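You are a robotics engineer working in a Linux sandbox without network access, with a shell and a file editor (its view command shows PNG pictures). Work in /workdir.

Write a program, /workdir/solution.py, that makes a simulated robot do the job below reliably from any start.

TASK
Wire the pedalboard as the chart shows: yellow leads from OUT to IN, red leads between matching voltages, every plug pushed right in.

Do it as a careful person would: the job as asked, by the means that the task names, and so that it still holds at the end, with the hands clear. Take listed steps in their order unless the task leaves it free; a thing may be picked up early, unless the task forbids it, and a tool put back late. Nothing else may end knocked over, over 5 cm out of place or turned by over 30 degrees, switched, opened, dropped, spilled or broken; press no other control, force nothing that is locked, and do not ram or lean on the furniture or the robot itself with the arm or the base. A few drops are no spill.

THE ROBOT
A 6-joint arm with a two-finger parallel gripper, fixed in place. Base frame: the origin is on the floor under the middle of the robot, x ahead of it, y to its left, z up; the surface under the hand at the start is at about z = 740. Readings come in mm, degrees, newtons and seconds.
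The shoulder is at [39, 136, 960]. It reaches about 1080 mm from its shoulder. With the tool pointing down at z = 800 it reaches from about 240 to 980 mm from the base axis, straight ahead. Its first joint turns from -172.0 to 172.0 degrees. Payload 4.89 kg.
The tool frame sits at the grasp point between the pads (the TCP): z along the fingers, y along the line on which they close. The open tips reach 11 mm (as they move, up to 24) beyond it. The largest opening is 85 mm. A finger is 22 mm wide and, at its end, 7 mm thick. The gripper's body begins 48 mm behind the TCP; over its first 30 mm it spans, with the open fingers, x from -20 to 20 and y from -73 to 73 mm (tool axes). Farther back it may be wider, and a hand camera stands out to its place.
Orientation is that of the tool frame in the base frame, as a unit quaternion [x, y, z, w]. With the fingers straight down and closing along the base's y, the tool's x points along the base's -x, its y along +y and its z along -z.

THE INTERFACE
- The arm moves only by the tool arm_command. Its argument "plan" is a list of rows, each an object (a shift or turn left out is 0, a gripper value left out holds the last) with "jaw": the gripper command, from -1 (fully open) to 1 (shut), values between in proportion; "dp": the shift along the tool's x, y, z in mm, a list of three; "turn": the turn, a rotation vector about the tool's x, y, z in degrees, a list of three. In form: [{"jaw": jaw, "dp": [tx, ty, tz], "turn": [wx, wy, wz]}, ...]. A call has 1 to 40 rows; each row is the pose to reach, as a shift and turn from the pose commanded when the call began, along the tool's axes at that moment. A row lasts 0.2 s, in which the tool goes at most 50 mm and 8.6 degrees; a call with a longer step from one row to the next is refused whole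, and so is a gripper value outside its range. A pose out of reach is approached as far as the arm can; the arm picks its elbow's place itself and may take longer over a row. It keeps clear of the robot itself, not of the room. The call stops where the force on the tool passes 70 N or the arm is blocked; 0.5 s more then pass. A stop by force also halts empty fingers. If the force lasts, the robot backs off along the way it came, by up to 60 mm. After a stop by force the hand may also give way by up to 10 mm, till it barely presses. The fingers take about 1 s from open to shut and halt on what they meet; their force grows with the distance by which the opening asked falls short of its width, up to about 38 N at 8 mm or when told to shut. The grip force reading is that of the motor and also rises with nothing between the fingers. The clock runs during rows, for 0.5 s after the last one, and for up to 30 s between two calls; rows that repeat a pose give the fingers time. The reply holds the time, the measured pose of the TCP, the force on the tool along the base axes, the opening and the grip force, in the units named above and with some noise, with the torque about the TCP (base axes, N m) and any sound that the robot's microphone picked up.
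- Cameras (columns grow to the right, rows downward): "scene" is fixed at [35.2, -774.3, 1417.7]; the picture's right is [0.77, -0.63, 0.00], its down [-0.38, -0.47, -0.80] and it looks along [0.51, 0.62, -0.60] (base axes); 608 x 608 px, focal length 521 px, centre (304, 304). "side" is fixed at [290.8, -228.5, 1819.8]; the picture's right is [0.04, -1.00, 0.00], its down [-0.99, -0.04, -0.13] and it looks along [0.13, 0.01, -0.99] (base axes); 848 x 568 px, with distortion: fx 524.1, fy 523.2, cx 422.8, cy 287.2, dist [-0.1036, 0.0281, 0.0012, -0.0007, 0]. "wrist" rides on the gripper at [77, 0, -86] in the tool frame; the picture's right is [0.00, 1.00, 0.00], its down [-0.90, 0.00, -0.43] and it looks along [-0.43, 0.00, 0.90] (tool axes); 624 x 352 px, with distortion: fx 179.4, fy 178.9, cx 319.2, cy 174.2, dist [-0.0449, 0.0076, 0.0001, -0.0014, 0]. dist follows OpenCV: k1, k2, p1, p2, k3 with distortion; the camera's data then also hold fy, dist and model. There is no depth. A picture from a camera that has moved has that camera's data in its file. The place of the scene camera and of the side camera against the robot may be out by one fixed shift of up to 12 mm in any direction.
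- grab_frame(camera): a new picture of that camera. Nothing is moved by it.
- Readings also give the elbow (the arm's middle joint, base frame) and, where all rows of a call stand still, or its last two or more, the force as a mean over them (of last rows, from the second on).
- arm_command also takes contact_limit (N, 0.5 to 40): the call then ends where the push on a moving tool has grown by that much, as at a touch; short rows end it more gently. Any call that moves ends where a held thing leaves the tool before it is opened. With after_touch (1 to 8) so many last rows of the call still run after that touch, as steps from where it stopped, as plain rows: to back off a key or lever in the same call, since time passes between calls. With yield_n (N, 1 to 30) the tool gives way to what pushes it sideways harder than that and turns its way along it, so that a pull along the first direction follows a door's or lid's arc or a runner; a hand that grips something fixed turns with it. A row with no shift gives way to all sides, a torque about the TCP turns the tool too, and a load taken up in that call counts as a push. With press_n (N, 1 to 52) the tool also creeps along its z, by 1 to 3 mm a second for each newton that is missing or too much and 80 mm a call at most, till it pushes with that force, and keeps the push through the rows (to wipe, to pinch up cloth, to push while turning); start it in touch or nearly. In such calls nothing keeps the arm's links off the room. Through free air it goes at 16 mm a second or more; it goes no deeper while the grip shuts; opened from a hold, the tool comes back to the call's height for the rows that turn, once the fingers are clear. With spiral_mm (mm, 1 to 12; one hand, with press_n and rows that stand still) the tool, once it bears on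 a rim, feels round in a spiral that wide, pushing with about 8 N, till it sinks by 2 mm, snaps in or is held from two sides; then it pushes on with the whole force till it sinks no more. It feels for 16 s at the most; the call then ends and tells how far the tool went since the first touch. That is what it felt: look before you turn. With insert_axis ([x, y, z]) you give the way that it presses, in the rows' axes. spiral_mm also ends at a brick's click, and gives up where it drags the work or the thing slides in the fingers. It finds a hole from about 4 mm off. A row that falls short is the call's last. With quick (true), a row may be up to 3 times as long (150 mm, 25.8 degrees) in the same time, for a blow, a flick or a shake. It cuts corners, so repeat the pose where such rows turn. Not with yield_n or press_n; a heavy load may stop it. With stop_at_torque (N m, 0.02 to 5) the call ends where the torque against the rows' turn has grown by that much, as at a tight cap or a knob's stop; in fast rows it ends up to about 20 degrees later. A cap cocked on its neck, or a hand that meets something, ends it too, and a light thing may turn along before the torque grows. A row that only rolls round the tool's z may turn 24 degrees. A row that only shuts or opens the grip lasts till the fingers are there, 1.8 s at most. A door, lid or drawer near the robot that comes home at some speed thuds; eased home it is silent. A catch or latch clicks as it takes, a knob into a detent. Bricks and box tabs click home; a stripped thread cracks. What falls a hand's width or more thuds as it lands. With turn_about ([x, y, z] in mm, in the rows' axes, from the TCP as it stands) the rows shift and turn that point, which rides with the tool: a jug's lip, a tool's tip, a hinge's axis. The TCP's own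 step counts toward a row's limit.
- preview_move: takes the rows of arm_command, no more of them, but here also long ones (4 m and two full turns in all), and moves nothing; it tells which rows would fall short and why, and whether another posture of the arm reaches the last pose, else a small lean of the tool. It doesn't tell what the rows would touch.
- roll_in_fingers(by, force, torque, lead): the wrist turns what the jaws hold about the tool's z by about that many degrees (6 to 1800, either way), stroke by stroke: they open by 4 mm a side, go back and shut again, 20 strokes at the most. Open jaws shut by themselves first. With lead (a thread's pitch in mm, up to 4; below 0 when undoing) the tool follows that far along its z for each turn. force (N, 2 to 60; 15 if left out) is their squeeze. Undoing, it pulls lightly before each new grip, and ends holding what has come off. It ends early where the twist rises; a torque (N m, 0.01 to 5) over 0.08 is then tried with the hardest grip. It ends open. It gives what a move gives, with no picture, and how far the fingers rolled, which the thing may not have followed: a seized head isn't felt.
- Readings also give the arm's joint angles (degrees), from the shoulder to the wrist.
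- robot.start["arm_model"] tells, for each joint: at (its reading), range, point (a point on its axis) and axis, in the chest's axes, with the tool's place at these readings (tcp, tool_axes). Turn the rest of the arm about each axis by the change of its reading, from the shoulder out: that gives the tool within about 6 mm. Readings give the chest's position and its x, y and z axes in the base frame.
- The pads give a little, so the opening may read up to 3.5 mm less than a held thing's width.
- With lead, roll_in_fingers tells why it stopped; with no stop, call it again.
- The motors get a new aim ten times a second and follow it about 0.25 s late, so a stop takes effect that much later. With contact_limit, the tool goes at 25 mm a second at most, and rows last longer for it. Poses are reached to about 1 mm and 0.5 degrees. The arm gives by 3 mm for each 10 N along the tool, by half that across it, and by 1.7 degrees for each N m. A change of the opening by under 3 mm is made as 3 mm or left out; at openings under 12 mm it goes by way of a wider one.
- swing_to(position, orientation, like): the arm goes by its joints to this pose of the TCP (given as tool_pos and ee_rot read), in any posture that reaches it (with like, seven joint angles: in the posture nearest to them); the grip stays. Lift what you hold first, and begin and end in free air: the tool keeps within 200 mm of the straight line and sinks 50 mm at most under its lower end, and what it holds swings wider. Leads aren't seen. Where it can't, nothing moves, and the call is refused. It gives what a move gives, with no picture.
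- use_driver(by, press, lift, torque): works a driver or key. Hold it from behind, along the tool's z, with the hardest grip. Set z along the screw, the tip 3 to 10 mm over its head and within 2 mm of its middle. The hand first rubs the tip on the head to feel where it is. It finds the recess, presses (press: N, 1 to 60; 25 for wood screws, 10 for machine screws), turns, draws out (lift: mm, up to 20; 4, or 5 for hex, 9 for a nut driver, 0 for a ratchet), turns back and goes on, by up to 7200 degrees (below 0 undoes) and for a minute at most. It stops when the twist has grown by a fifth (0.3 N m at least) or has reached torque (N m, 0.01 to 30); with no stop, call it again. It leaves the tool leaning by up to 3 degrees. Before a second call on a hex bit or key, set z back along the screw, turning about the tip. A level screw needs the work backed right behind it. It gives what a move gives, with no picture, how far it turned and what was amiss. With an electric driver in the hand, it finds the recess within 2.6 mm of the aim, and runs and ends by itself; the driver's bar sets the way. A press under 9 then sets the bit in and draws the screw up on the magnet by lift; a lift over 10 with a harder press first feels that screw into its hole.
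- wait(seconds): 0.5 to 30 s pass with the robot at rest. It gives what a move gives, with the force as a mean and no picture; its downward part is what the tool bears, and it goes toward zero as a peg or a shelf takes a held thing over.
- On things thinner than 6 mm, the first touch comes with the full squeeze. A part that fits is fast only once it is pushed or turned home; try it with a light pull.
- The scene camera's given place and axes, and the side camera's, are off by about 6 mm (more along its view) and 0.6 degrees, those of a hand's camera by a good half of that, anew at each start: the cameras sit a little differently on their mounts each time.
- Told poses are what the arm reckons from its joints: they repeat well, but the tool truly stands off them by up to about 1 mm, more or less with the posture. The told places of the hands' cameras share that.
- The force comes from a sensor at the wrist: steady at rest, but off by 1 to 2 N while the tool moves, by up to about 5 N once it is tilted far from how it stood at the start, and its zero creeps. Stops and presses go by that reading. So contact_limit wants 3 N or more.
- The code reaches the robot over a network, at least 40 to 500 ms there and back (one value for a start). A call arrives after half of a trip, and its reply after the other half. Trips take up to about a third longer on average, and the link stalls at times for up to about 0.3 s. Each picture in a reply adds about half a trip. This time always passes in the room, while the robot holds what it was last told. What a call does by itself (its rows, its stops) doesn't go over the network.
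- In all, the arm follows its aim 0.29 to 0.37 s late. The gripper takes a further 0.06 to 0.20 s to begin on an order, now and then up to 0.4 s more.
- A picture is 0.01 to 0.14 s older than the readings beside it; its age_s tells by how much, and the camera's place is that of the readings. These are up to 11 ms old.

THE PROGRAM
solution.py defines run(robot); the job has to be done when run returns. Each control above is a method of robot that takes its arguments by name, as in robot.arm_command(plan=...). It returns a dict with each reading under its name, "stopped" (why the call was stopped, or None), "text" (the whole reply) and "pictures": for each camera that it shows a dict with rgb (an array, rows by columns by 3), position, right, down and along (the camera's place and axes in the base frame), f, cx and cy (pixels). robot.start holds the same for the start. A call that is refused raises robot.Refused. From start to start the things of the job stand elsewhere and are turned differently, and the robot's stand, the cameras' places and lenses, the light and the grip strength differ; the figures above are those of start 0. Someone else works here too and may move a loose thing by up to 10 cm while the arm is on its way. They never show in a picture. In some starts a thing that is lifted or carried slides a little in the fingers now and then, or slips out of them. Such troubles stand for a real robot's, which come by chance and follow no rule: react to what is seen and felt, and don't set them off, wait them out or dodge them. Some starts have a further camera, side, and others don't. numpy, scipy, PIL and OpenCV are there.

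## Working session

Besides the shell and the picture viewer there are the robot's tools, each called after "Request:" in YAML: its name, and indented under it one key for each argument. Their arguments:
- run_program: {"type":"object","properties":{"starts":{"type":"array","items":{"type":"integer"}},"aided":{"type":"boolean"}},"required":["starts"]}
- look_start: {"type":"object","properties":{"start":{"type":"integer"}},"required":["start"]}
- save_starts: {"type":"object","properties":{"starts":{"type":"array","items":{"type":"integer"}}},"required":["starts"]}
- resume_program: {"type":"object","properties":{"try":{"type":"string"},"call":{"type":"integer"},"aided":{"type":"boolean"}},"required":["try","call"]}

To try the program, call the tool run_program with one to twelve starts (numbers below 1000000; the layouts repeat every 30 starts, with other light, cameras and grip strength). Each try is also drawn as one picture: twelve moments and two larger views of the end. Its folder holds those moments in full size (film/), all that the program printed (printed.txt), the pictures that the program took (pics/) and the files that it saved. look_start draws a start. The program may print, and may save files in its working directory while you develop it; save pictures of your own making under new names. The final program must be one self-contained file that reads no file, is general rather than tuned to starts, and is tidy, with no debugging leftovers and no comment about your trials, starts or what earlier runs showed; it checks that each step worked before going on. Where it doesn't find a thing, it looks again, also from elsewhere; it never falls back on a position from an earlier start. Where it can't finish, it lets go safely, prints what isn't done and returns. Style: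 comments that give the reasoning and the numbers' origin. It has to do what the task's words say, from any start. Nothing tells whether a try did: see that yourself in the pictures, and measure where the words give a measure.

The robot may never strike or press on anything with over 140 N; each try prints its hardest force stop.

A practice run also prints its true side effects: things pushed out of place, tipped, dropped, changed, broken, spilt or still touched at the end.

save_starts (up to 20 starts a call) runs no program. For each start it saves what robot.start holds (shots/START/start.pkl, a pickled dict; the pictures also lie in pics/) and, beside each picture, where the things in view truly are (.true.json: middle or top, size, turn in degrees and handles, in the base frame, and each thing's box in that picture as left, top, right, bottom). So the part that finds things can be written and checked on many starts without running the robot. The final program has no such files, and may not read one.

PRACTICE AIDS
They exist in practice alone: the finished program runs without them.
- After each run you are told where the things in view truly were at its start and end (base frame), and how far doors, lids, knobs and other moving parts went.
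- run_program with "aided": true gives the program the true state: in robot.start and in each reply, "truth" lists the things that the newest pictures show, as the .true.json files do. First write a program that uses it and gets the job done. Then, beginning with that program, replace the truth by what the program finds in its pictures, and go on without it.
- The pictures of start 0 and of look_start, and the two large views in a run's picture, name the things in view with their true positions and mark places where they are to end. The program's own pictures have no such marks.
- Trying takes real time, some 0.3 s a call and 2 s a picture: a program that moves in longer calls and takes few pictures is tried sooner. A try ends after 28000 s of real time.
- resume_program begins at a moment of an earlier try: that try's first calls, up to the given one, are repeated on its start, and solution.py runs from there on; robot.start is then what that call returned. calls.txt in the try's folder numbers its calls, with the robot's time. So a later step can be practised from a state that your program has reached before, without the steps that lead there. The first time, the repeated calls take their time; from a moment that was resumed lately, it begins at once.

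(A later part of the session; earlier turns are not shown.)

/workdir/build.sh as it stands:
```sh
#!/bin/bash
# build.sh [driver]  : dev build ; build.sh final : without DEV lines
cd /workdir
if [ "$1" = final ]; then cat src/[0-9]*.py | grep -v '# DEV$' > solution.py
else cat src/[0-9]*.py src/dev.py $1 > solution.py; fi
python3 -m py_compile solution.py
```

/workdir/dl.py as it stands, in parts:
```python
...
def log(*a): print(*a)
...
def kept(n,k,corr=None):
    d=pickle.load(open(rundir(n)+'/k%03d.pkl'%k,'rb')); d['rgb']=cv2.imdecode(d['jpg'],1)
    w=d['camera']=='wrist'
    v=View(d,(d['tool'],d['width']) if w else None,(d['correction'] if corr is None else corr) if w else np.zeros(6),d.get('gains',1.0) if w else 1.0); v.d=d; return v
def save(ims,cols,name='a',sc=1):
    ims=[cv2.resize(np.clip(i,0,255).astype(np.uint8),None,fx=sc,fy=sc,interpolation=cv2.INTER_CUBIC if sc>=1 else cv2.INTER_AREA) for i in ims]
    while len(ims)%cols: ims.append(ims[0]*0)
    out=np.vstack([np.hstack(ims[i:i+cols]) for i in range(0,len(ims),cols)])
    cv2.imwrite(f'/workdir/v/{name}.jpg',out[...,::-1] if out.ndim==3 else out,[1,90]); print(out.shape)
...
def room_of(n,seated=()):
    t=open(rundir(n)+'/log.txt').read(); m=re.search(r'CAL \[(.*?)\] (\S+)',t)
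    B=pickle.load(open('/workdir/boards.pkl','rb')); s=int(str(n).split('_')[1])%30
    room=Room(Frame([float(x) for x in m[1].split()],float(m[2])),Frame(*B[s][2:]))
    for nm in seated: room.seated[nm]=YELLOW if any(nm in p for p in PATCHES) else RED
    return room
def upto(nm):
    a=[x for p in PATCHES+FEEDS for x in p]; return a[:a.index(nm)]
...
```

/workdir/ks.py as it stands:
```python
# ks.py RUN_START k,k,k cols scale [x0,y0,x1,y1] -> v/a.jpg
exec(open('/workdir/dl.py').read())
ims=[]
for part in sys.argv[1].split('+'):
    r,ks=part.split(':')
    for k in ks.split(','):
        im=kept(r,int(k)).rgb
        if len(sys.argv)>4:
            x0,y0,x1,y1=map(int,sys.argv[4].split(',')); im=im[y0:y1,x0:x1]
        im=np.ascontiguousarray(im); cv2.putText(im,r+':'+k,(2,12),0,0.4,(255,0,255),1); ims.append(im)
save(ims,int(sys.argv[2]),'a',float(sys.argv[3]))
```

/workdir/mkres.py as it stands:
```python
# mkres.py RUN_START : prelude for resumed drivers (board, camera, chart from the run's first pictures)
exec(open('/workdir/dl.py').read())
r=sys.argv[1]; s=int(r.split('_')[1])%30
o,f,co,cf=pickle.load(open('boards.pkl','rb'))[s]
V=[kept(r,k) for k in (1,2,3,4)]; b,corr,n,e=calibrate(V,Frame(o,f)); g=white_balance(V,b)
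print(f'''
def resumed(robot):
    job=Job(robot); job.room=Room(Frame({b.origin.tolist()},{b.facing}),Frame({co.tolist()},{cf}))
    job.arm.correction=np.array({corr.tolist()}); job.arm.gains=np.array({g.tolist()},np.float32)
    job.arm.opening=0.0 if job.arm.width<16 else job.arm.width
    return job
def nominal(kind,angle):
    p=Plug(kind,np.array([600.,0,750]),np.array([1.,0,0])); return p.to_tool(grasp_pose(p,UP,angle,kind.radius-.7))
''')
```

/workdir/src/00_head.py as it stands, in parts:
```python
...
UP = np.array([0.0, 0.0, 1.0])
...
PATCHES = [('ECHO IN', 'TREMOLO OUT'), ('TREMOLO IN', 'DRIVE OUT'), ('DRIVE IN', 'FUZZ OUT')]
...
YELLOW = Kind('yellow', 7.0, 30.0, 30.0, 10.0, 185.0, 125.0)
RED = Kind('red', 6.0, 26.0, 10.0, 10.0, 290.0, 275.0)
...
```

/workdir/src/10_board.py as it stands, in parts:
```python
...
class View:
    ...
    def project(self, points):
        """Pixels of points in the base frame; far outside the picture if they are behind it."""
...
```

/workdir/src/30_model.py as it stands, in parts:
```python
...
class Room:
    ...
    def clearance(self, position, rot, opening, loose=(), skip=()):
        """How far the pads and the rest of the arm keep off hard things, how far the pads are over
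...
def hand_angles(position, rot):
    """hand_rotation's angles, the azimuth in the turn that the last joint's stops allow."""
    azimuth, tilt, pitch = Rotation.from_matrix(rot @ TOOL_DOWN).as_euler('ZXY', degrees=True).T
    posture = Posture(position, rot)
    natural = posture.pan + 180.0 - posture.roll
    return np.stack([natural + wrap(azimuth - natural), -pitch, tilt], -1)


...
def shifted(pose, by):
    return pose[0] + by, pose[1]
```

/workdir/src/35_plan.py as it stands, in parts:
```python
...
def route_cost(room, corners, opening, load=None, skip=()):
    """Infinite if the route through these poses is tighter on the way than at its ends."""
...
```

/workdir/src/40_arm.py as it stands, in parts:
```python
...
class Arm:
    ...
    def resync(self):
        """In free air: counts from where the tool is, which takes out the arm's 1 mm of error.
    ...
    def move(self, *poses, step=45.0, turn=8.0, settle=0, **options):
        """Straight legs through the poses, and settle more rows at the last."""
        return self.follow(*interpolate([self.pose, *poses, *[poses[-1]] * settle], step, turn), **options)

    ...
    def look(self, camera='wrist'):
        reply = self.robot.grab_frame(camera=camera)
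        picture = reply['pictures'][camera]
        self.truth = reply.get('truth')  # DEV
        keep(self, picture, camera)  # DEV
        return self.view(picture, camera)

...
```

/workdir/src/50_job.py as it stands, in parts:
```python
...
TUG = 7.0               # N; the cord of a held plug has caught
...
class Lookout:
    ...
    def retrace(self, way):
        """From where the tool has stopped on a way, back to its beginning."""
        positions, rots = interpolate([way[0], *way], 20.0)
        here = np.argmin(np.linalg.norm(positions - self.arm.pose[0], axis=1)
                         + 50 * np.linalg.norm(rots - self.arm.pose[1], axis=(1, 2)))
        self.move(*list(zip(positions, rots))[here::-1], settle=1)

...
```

View /workdir/v/a.jpg

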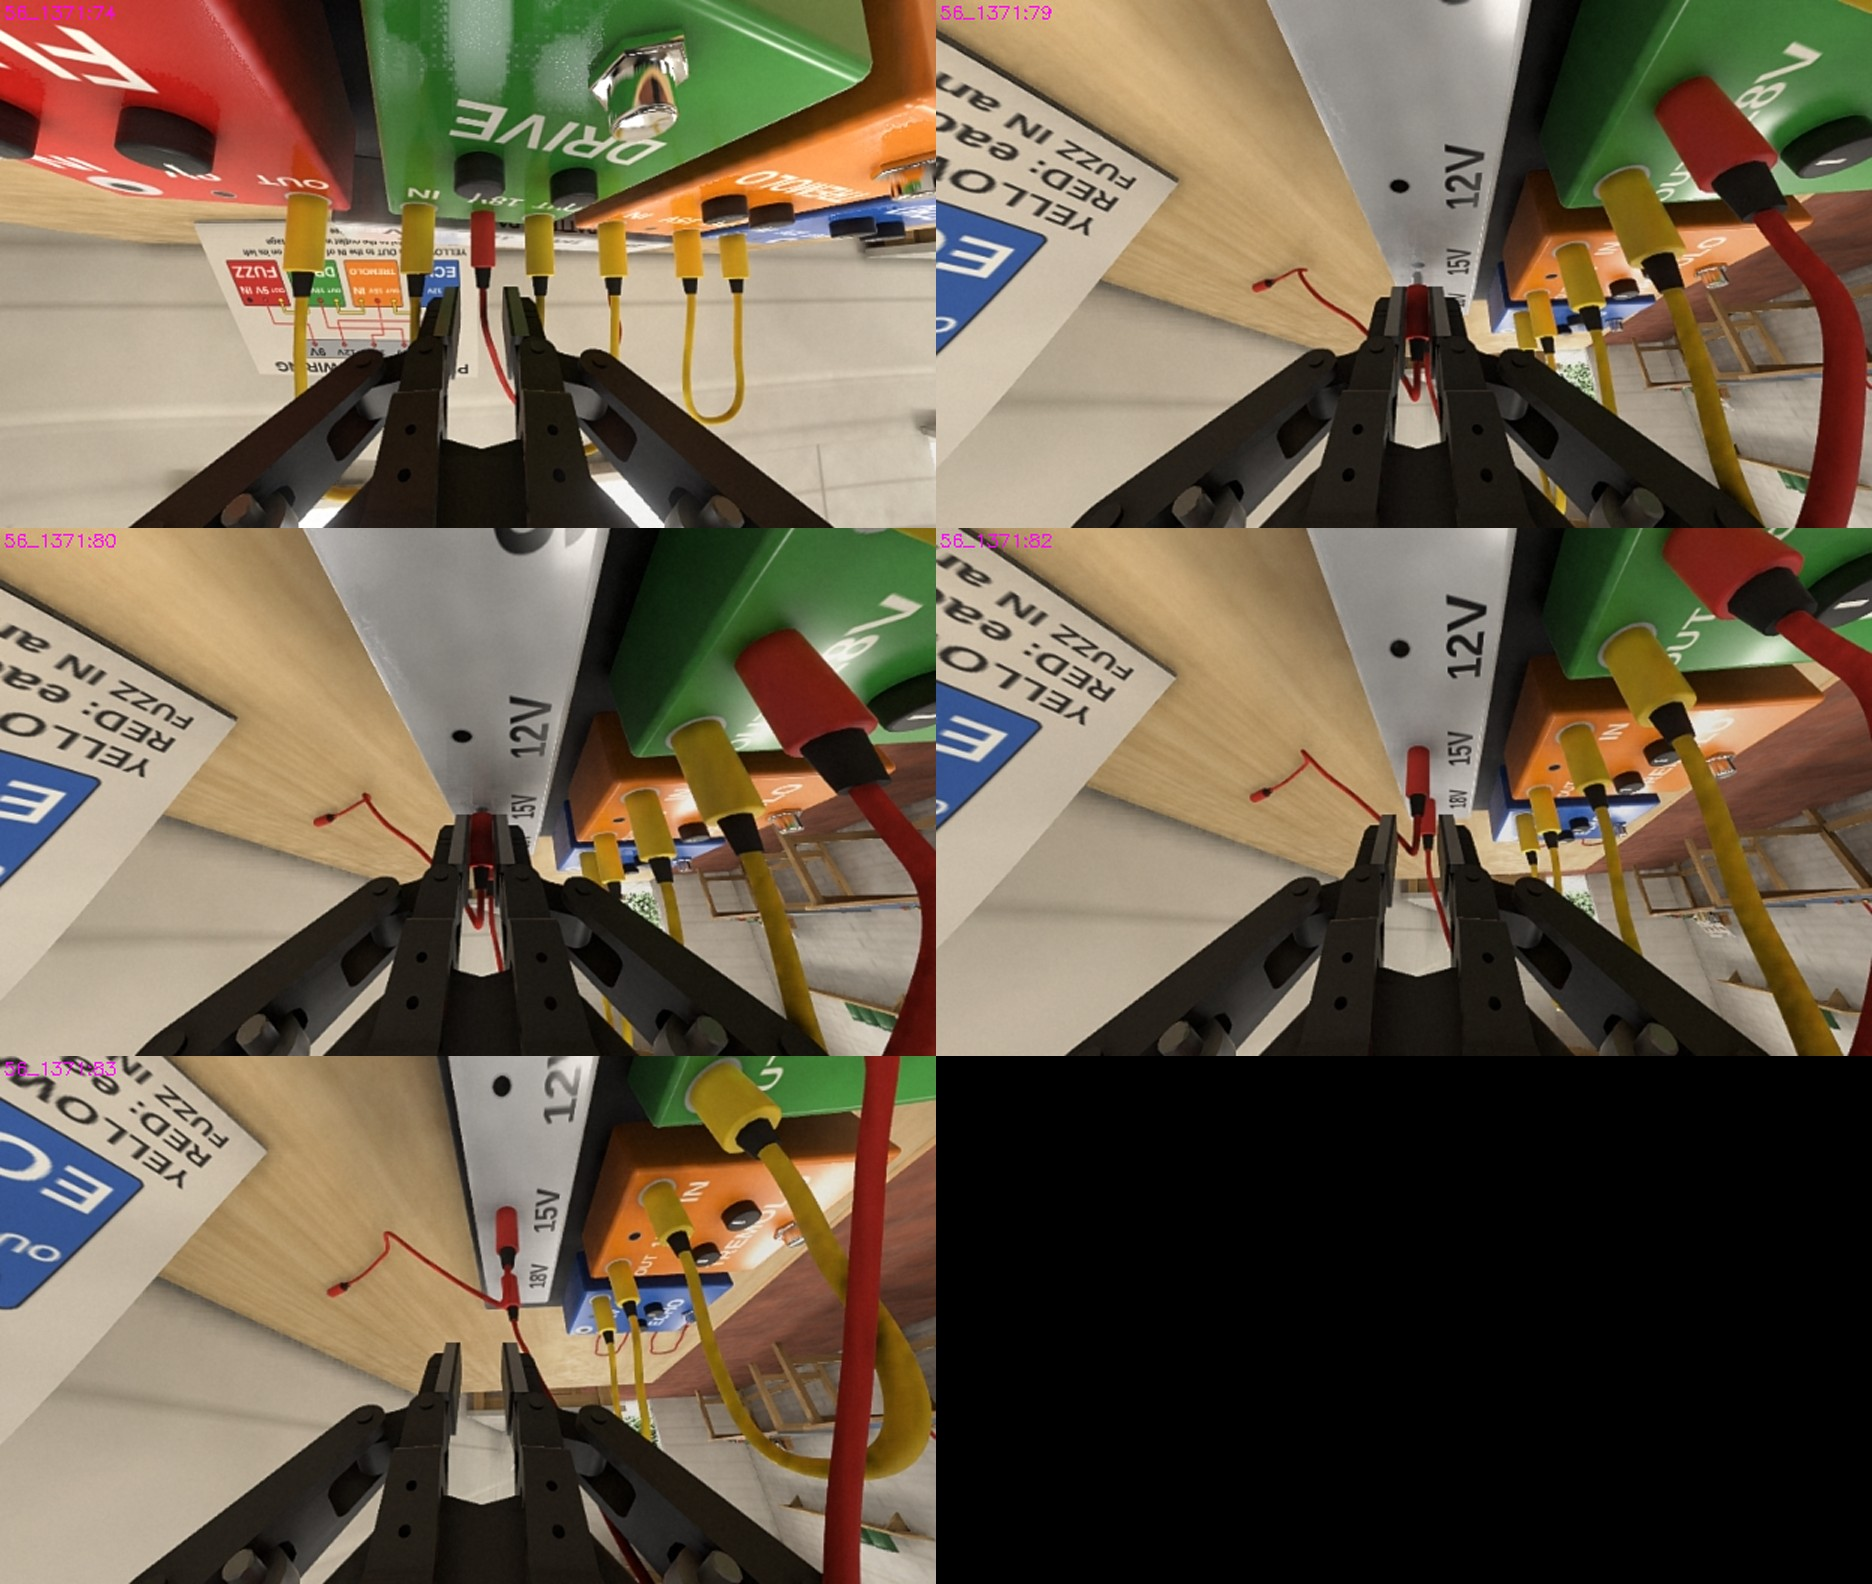

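```bash
cd /workdir && python3 mkres.py 56_1371 > pre1371.py && cat pre1371.py > d_x.py && cat >> d_x.py <<'EOF'
def feel(job,tag):
    r=job.arm.robot.wait(seconds=1.0); log('FEEL',tag,r.get('mean force',r['ft_force']),r['torque'],r['tool_pos'])
def shots(job):
    job.arm.look(); job.arm.look('scene')
    try: job.arm.look('side')
    except Exception as e: log('no side')
def run(robot):
    job=resumed(robot); room,arm=job.room,job.arm
    for n in [x for p in PATCHES for x in p]: room.seated[n]=YELLOW
    for n in ('18V','DRIVE DC','15V'): room.seated[n]=RED
    arm.astray=True; arm.resync(); start=arm.pose
    log('ANG',hand_angles(*start),room.board.facing)
    feel(job,'slack'); shots(job)
    ok=arm.move(shifted(start,30*UP),shifted(start,np.array([60,30,55.])),step=20.,contact_limit=TUG)
    feel(job,'taut %s'%ok); shots(job)
    arm.move(start,step=20.,settle=1); feel(job,'slack')
    away=room.board.v
    for swing in (0,35):
        pivot=start[0]+start[1]@(0,0,-70)
        R=Rotation.from_rotvec(swing*np.cross(away,UP),degrees=True).as_matrix()
        out=(pivot+(80 if not swing else 70)*away+R@(start[0]-pivot),R@start[1])
        way=[start,out,shifted(out,130*UP)]
        c=route_cost(room,way,arm.opening); log('TRY',swing,c,hand_angles(*out))
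        if not np.isfinite(c): continue
        ok=arm.move(out,step=20.,contact_limit=TUG); feel(job,'out %s'%ok); shots(job)
        if ok:
            ok=arm.move(way[-1],step=20.,contact_limit=TUG); feel(job,'up %s'%ok); shots(job)
        if ok: break
        job.retrace(way)
EOF
./build.sh d_x.py && cat > t61.py <<'EOF'
exec(open('dl.py').read())
room=room_of('56_1371',upto('TREMOLO DC')); start=kept('56_1371',82).d['tool']
print(hand_angles(*start),room.board.facing)
away=room.board.v
for swing in (0,20,35):
  for reach in (50,70,80,100):
    pivot=start[0]+start[1]@(0,0,-70)
    R=Rotation.from_rotvec(swing*np.cross(away,UP),degrees=True).as_matrix()
    out=(pivot+reach*away+R@(start[0]-pivot),R@start[1])
    way=[start,out,shifted(out,130*UP)]
    print(swing,reach,route_cost(room,way,20.),hand_angles(*out).round(),(out[1][:,2]@room.board.rot).round(2),np.round(room.clearance(*out,20.)))
EOF
python3 t61.py
```

```text
[ 2.54863404e+02 -3.60723471e+01  2.84195888e-02] -8.8
0 50 106.86479875018598 [255. -36.   0.] [-0.59  0.07 -0.81] [ 29.  38. 101.  21. 101.]
0 70 102.64970548370566 [255. -36.   0.] [-0.59  0.07 -0.81] [ 48.  51. 101.  35. 103.]
0 80 105.25776348572784 [255. -36.   0.] [-0.59  0.07 -0.81] [ 58.  58. 101.  42. 105.]
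0 100 103.76280003070188 [255. -36.   0.] [-0.59  0.07 -0.81] [ 77.  73. 101.  56. 111.]
20 50 111.88666607405234 [254. -38.  20.] [-0.59  0.34 -0.74] [ 54.  44. 103.  26.  60.]
20 70 102.03832689958035 [254. -38.  20.] [-0.59  0.34 -0.74] [ 72.  53. 103.  35.  57.]
20 80 104.68746805237474 [254. -38.  20.] [-0.59  0.34 -0.74] [ 82.  59. 103.  42.  56.]
20 100 103.82444979387154 [254. -38.  20.] [-0.59  0.34 -0.74] [ 65.  71. 103.  53.  56.]
35 50 124.57557244345864 [253. -40.  35.] [-0.59  0.52 -0.62] [ 69.  44. 110.  24.  30.]
35 70 116.76318998657142 [253. -40.  35.] [-0.59  0.52 -0.62] [ 84.  52. 110.  33.  19.]
35 80 113.29481603927172 [253. -40.  35.] [-0.59  0.52 -0.62] [ 75.  56. 110.  38.  15.]
35 100 107.12607848312174 [253. -40.  35.] [-0.59  0.52 -0.62] [ 57.  67. 110.  51.  11.]
```

Request:
resume_program:
  try: "056_start1371"
  call: 327

```text
start 1371: the program ran to its end; ended at 579 s after 24 calls; force stops 0; side effects: wk patch lead2 is still touched; wk power lead4 is still touched; picture: runs/057_start1371/film.png
truly, at the start (base frame, mm): yellow patch lead middle [538.0, -431.0, 744.0]; yellow patch plug middle [482.0, -369.0, 747.0], turned 47.0 degrees; yellow patch plug middle [520.0, -350.0, 747.0], turned -170.0 degrees; yellow patch lead middle [632.0, -438.0, 744.0]; yellow patch plug middle [581.0, -373.0, 747.0], turned 43.0 degrees; yellow patch plug middle [620.0, -356.0, 747.0], turned -174.0 degrees; yellow patch lead middle [721.0, -440.0, 744.0]; yellow patch plug middle [703.0, -359.0, 747.0], turned 18.0 degrees; yellow patch plug middle [745.0, -360.0, 747.0], turned 161.0 degrees; red power lead middle [444.0, 370.0, 742.0]; red power plug middle [442.0, 274.0, 746.0], turned 23.0 degrees;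 red power plug middle [483.0, 282.0, 746.0], turned 178.0 degrees; red power lead middle [540.0, 352.0, 742.0]; red power plug middle [520.0, 258.0, 746.0], turned 13.0 degrees; red power plug middle [562.0, 258.0, 746.0], turned 167.0 degrees; red power lead middle [615.0, 364.0, 742.0]
truly, at the end (base frame, mm): yellow patch lead middle [601.0, 55.0, 891.0]; yellow patch plug middle [593.0, 32.0, 811.0], turned 1.0 degrees; yellow patch plug middle [600.0, 77.0, 811.0], turned -2.0 degrees; yellow patch lead middle [584.0, -50.0, 891.0]; yellow patch plug middle [577.0, -73.0, 811.0], turned -1.0 degrees; yellow patch plug middle [584.0, -27.0, 811.0], turned -3.0 degrees; yellow patch lead middle [569.0, -154.0, 891.0]; yellow patch plug middle [561.0, -176.0, 811.0], turned 0.0 degrees; yellow patch plug middle [568.0, -132.0, 811.0], turned -2.0 degrees; red power lead middle [444.0, 370.0, 742.0]; red power plug middle [442.0, 274.0, 746.0], turned 23.0 degrees; red power plug middle [483.0, 282.0, 746.0], turned 178.0 degrees; red power lead middle [540.0, 352.0, 742.0]; red power plug middle [520.0, 258.0, 746.0], turned 13.0 degrees; red power plug middle [562.0, 258.0, 746.0], turned 167.0 degrees; red power lead middle [755.0, 14.0, 785.0]
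```

```bash
cd /workdir; cut -c1-170 runs/057_start1371/log.txt; cat > sc.py <<'EOF'
# sc.py RUN:k,k cols scale half : crops of scene/side pictures round the TCP
exec(open('/workdir/dl.py').read())
r,ks=sys.argv[1].split(':'); h=int(sys.argv[4]); ims=[]
for k in ks.split(','):
    v=kept(r,int(k)); p,R=v.d['tool']; x,y=v.project(p-40*R[:,2]).astype(int)
    im=np.pad(v.rgb,((h,h),(h,h),(0,0)))[y:y+2*h,x:x+2*h]
    im=np.ascontiguousarray(im); cv2.putText(im,k,(2,12),0,0.4,(255,0,255),1); ims.append(im)
save(ims,int(sys.argv[2]),'a',float(sys.argv[3]))
EOF
```

```text
   t559 (720.3/0.5) 3r  p [660.7, -36.2, 865.6] F [0.9, 0.2, 1.1] w 20.1 e0.1/0.00 
RESYNC [ 0.  -0.1  0.1]
ANG [ 2.54863404e+02 -3.60723471e+01  2.84195888e-02] -8.768210977939223
FEEL slack [0.9, 0.23, 1.11] [-0.15, 0.1, 0.01] [660.6, -36.2, 865.6]
   k001 wrist
   k002 scene
   k003 side
   t564 (15.2/0.1) 6r {'contact_limit': 7.0} p [678.6, -26.8, 901.6] F [1.0, 1.6, -1.8] w 19.5 e0.0/0.00 ["stopped in row 4: the force on the tool changed by as much as w
FEEL taut False [1.36, 1.65, -3.43] [-0.15, -0.15, 0.0] [677.9, -27.1, 901.8]
   k004 wrist
   k005 scene
   k006 side
   t568 (11.4/0.1) 4r  p [659.4, -37.1, 867.0] F [1.1, 0.6, 2.2] w 20.1 e2.1/0.74 
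FEEL slack [1.0, 0.65, 2.23] [-0.23, 0.12, 0.04] [659.5, -37.0, 867.0]
TRY 0 104.79461043593619 [ 2.54863404e+02 -3.60723471e+01  2.84195888e-02]
   t571 (8.5/0.0) 4r {'contact_limit': 7.0} p [671.5, -39.1, 867.4] F [-1.2, 0.7, 3.2] w 20.1 e0.0/0.00 ["stopped in row 2: the force on the tool changed by as much as wa
FEEL out False [-1.46, 0.72, 2.47] [-0.26, 0.17, 0.06] [671.4, -39.0, 867.4]
   k007 wrist
   k008 scene
   k009 side
   t574 (10.4/0.1) 3r  p [660.9, -35.7, 865.3] F [1.3, 0.1, 1.8] w 20.1 e0.6/0.57 
TRY 35 116.37110511326493 [253.47034834 -40.51497484  34.78114388]
   t576 (4.3/0.0) 6r {'contact_limit': 7.0} p [669.1, -37.6, 866.3] F [-1.3, 0.4, 2.3] w 20.1 e0.0/0.00 ["stopped in row 2: the force on the tool changed by as much as wa
FEEL out False [-1.54, 0.54, 1.91] [-0.25, 0.2, 0.02] [669.0, -37.6, 866.3]
   k010 wrist
   k011 scene
   k012 side
   t579 (10.7/0.1) 3r  p [660.8, -35.7, 865.9] F [1.2, 0.7, 1.7] w 20.1 e0.6/0.32 
```

```bash
cd /workdir && python3 sc.py 57_1371:2,3,5,6,8,9 2 5 90; cp v/a.jpg v/b.jpg; python3 ks.py 57_1371:1,4,7,10 2 1.4
```

```text
(2700, 1800, 3)
(986, 1748, 3)
```

View /workdir/v/b.jpg

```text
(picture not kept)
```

View /workdir/v/a.jpg

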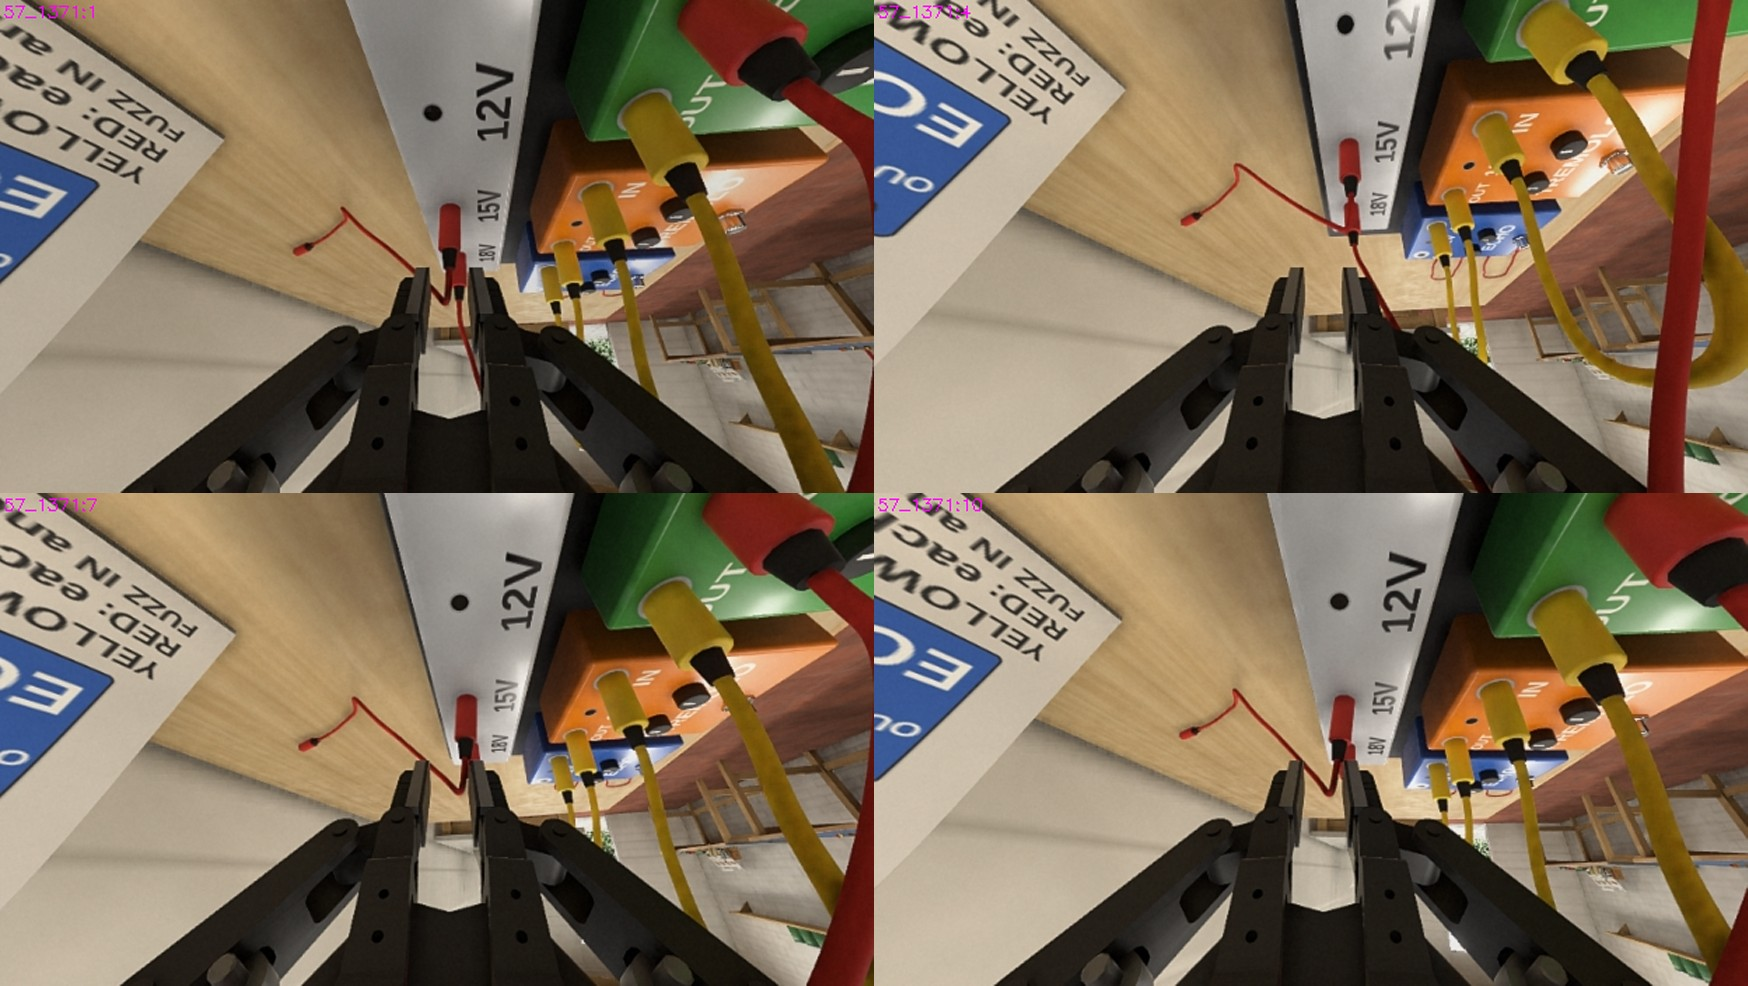

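```bash
cd /workdir && cat pre1371.py > d_x.py && cat >> d_x.py <<'EOF'
def feel(job,tag):
    r=job.arm.robot.wait(seconds=1.0); log('FEEL',tag,r.get('mean force',r['ft_force']),r['torque'],r['tool_pos'])
def shots(job):
    job.arm.look('scene'); job.arm.look('side')
def run(robot):
    job=resumed(robot); room,arm=job.room,job.arm
    for n in [x for p in PATCHES for x in p]: room.seated[n]=YELLOW
    for n in ('18V','DRIVE DC','15V'): room.seated[n]=RED
    arm.astray=True; arm.resync(); start=arm.pose
    ok=arm.move(shifted(start,30*UP),shifted(start,np.array([60,30,55.])),step=20.,contact_limit=TUG)
    log('TQ',arm.reading['ft_force'],arm.reading['torque'])
    start=shifted(start,12*UP)
    arm.move(start,step=20.,settle=1); log('TQ',arm.reading['ft_force'],arm.reading['torque'])
    away=room.board.v
    for swing in (0,35):
        pivot=start[0]+start[1]@(0,0,-70)
        R=Rotation.from_rotvec(swing*np.cross(away,UP),degrees=True).as_matrix()
        out=(pivot+(90 if not swing else 70)*away+R@(start[0]-pivot),R@start[1])
        way=[start,out,shifted(out,130*UP)]
        c=route_cost(room,way,arm.opening); log('TRY',swing,c,hand_angles(*out))
        if not np.isfinite(c): continue
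        ok=arm.move(out,step=20.,contact_limit=TUG); feel(job,'out %s'%ok); shots(job)
        if ok:
            ok=arm.move(way[-1],step=20.,contact_limit=TUG); feel(job,'up %s'%ok); shots(job)
        if ok: break
        job.retrace(way)
EOF
./build.sh d_x.py
```

```text
(no output)
```

Request:
resume_program:
  try: "056_start1371"
  call: 327

```text
start 1371: the program ran to its end; ended at 589 s after 21 calls; force stops 0; side effects: wk power lead4 is still touched; picture: runs/058_start1371/film.png
truly, at the start (base frame, mm): yellow patch lead middle [538.0, -431.0, 744.0]; yellow patch plug middle [482.0, -369.0, 747.0], turned 47.0 degrees; yellow patch plug middle [520.0, -350.0, 747.0], turned -170.0 degrees; yellow patch lead middle [632.0, -438.0, 744.0]; yellow patch plug middle [581.0, -373.0, 747.0], turned 43.0 degrees; yellow patch plug middle [620.0, -356.0, 747.0], turned -174.0 degrees; yellow patch lead middle [721.0, -440.0, 744.0]; yellow patch plug middle [703.0, -359.0, 747.0], turned 18.0 degrees; yellow patch plug middle [745.0, -360.0, 747.0], turned 161.0 degrees; red power lead middle [444.0, 370.0, 742.0]; red power plug middle [442.0, 274.0, 746.0], turned 23.0 degrees; red power plug middle [483.0, 282.0, 746.0], turned 178.0 degrees; red power lead middle [540.0, 352.0, 742.0]; red power plug middle [520.0, 258.0, 746.0], turned 13.0 degrees; red power plug middle [562.0, 258.0, 746.0], turned 167.0 degrees; red power lead middle [615.0, 364.0, 742.0]
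truly, at the end (base frame, mm): yellow patch lead middle [601.0, 55.0, 891.0]; yellow patch plug middle [593.0, 32.0, 811.0], turned 1.0 degrees; yellow patch plug middle [600.0, 77.0, 811.0], turned -2.0 degrees; yellow patch lead middle [585.0, -50.0, 891.0]; yellow patch plug middle [577.0, -73.0, 811.0], turned -1.0 degrees; yellow patch plug middle [584.0, -27.0, 811.0], turned -3.0 degrees; yellow patch lead middle [569.0, -154.0, 891.0]; yellow patch plug middle [561.0, -176.0, 811.0], turned 0.0 degrees; yellow patch plug middle [568.0, -132.0, 811.0], turned -2.0 degrees; red power lead middle [444.0, 370.0, 742.0]; red power plug middle [442.0, 274.0, 746.0], turned 23.0 degrees; red power plug middle [483.0, 282.0, 746.0], turned 178.0 degrees; red power lead middle [540.0, 352.0, 742.0]; red power plug middle [520.0, 258.0, 746.0], turned 13.0 degrees; red power plug middle [562.0, 258.0, 746.0], turned 167.0 degrees; red power lead middle [754.0, 13.0, 788.0]
```

```bash
cd /workdir; cut -c1-150 runs/058_start1371/log.txt
```

```text
   t559 (3.7/0.0) 3r  p [660.6, -36.3, 865.5] F [0.9, 0.2, 1.1] w 20.1 e0.1/0.00 
RESYNC [ 0.  -0.1  0.1]
   t562 (8.4/0.0) 6r {'contact_limit': 7.0} p [678.0, -27.1, 901.2] F [1.5, 1.2, -1.7] w 19.5 e0.0/0.00 ["stopped in row 4: the force on the tool chan
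TQ [1.5, 1.2, -1.7] [-0.21, -0.04, 0.04]
   t564 (3.6/0.0) 3r  p [659.6, -37.2, 879.1] F [1.1, 0.7, 2.6] w 20.1 e2.1/0.95 
TQ [1.1, 0.7, 2.6] [-0.28, 0.16, 0.04]
TRY 0 119.80675491477128 [ 2.54841772e+02 -3.61588684e+01  9.46089614e-02]
   t568 (10.5/0.0) 5r {'contact_limit': 7.0} p [748.3, -50.2, 877.0] F [-2.3, 0.7, -1.1] w 20.1 e1.4/0.38 
FEEL out True [-2.38, 0.62, -0.82] [-0.25, -0.3, -0.08] [748.6, -50.3, 877.2]
   k001 scene
   k002 side
   t571 (9.7/0.1) 7r {'contact_limit': 7.0} p [748.1, -50.0, 881.9] F [-2.6, 1.1, -2.5] w 20.1 e0.0/0.00 ["stopped in row 1: the force on the tool cha
FEEL up False [-2.81, 1.1, -2.53] [-0.19, -0.38, -0.07] [748.4, -50.4, 880.9]
   k003 scene
   k004 side
   t575 (10.8/0.1) 7r  p [661.5, -38.0, 880.0] F [1.5, 0.4, 2.0] w 20.1 e3.2/1.38 
TRY 35 125.43719590809732 [253.43782287 -40.62004178  34.84545447]
   t580 (10.7/0.0) 6r {'contact_limit': 7.0} p [761.9, -52.3, 890.9] F [1.1, 0.9, 3.7] w 20.1 e1.2/1.41 
FEEL out True [1.21, 1.04, 3.75] [-0.39, 0.43, -0.03] [761.8, -52.2, 890.7]
   k005 scene
   k006 side
   t585 (11.8/0.1) 7r {'contact_limit': 7.0} p [762.9, -52.1, 931.8] F [0.5, 1.5, 1.3] w 20.1 e0.0/0.00 ["stopped in row 3: the force on the tool chan
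FEEL up False [-0.42, 1.3, 0.27] [-0.37, -0.03, -0.17] [763.3, -52.1, 932.1]
   k007 scene
   k008 side
   t589 (12.6/0.1) 10r  p [659.3, -37.1, 880.4] F [1.4, 0.2, 1.5] w 20.1 e3.3/0.99 
```

```bash
cd /workdir && python3 sc.py 58_1371:1,2,5,6,7,8 3 3.5 90
```

```text
(1260, 1890, 3)
```

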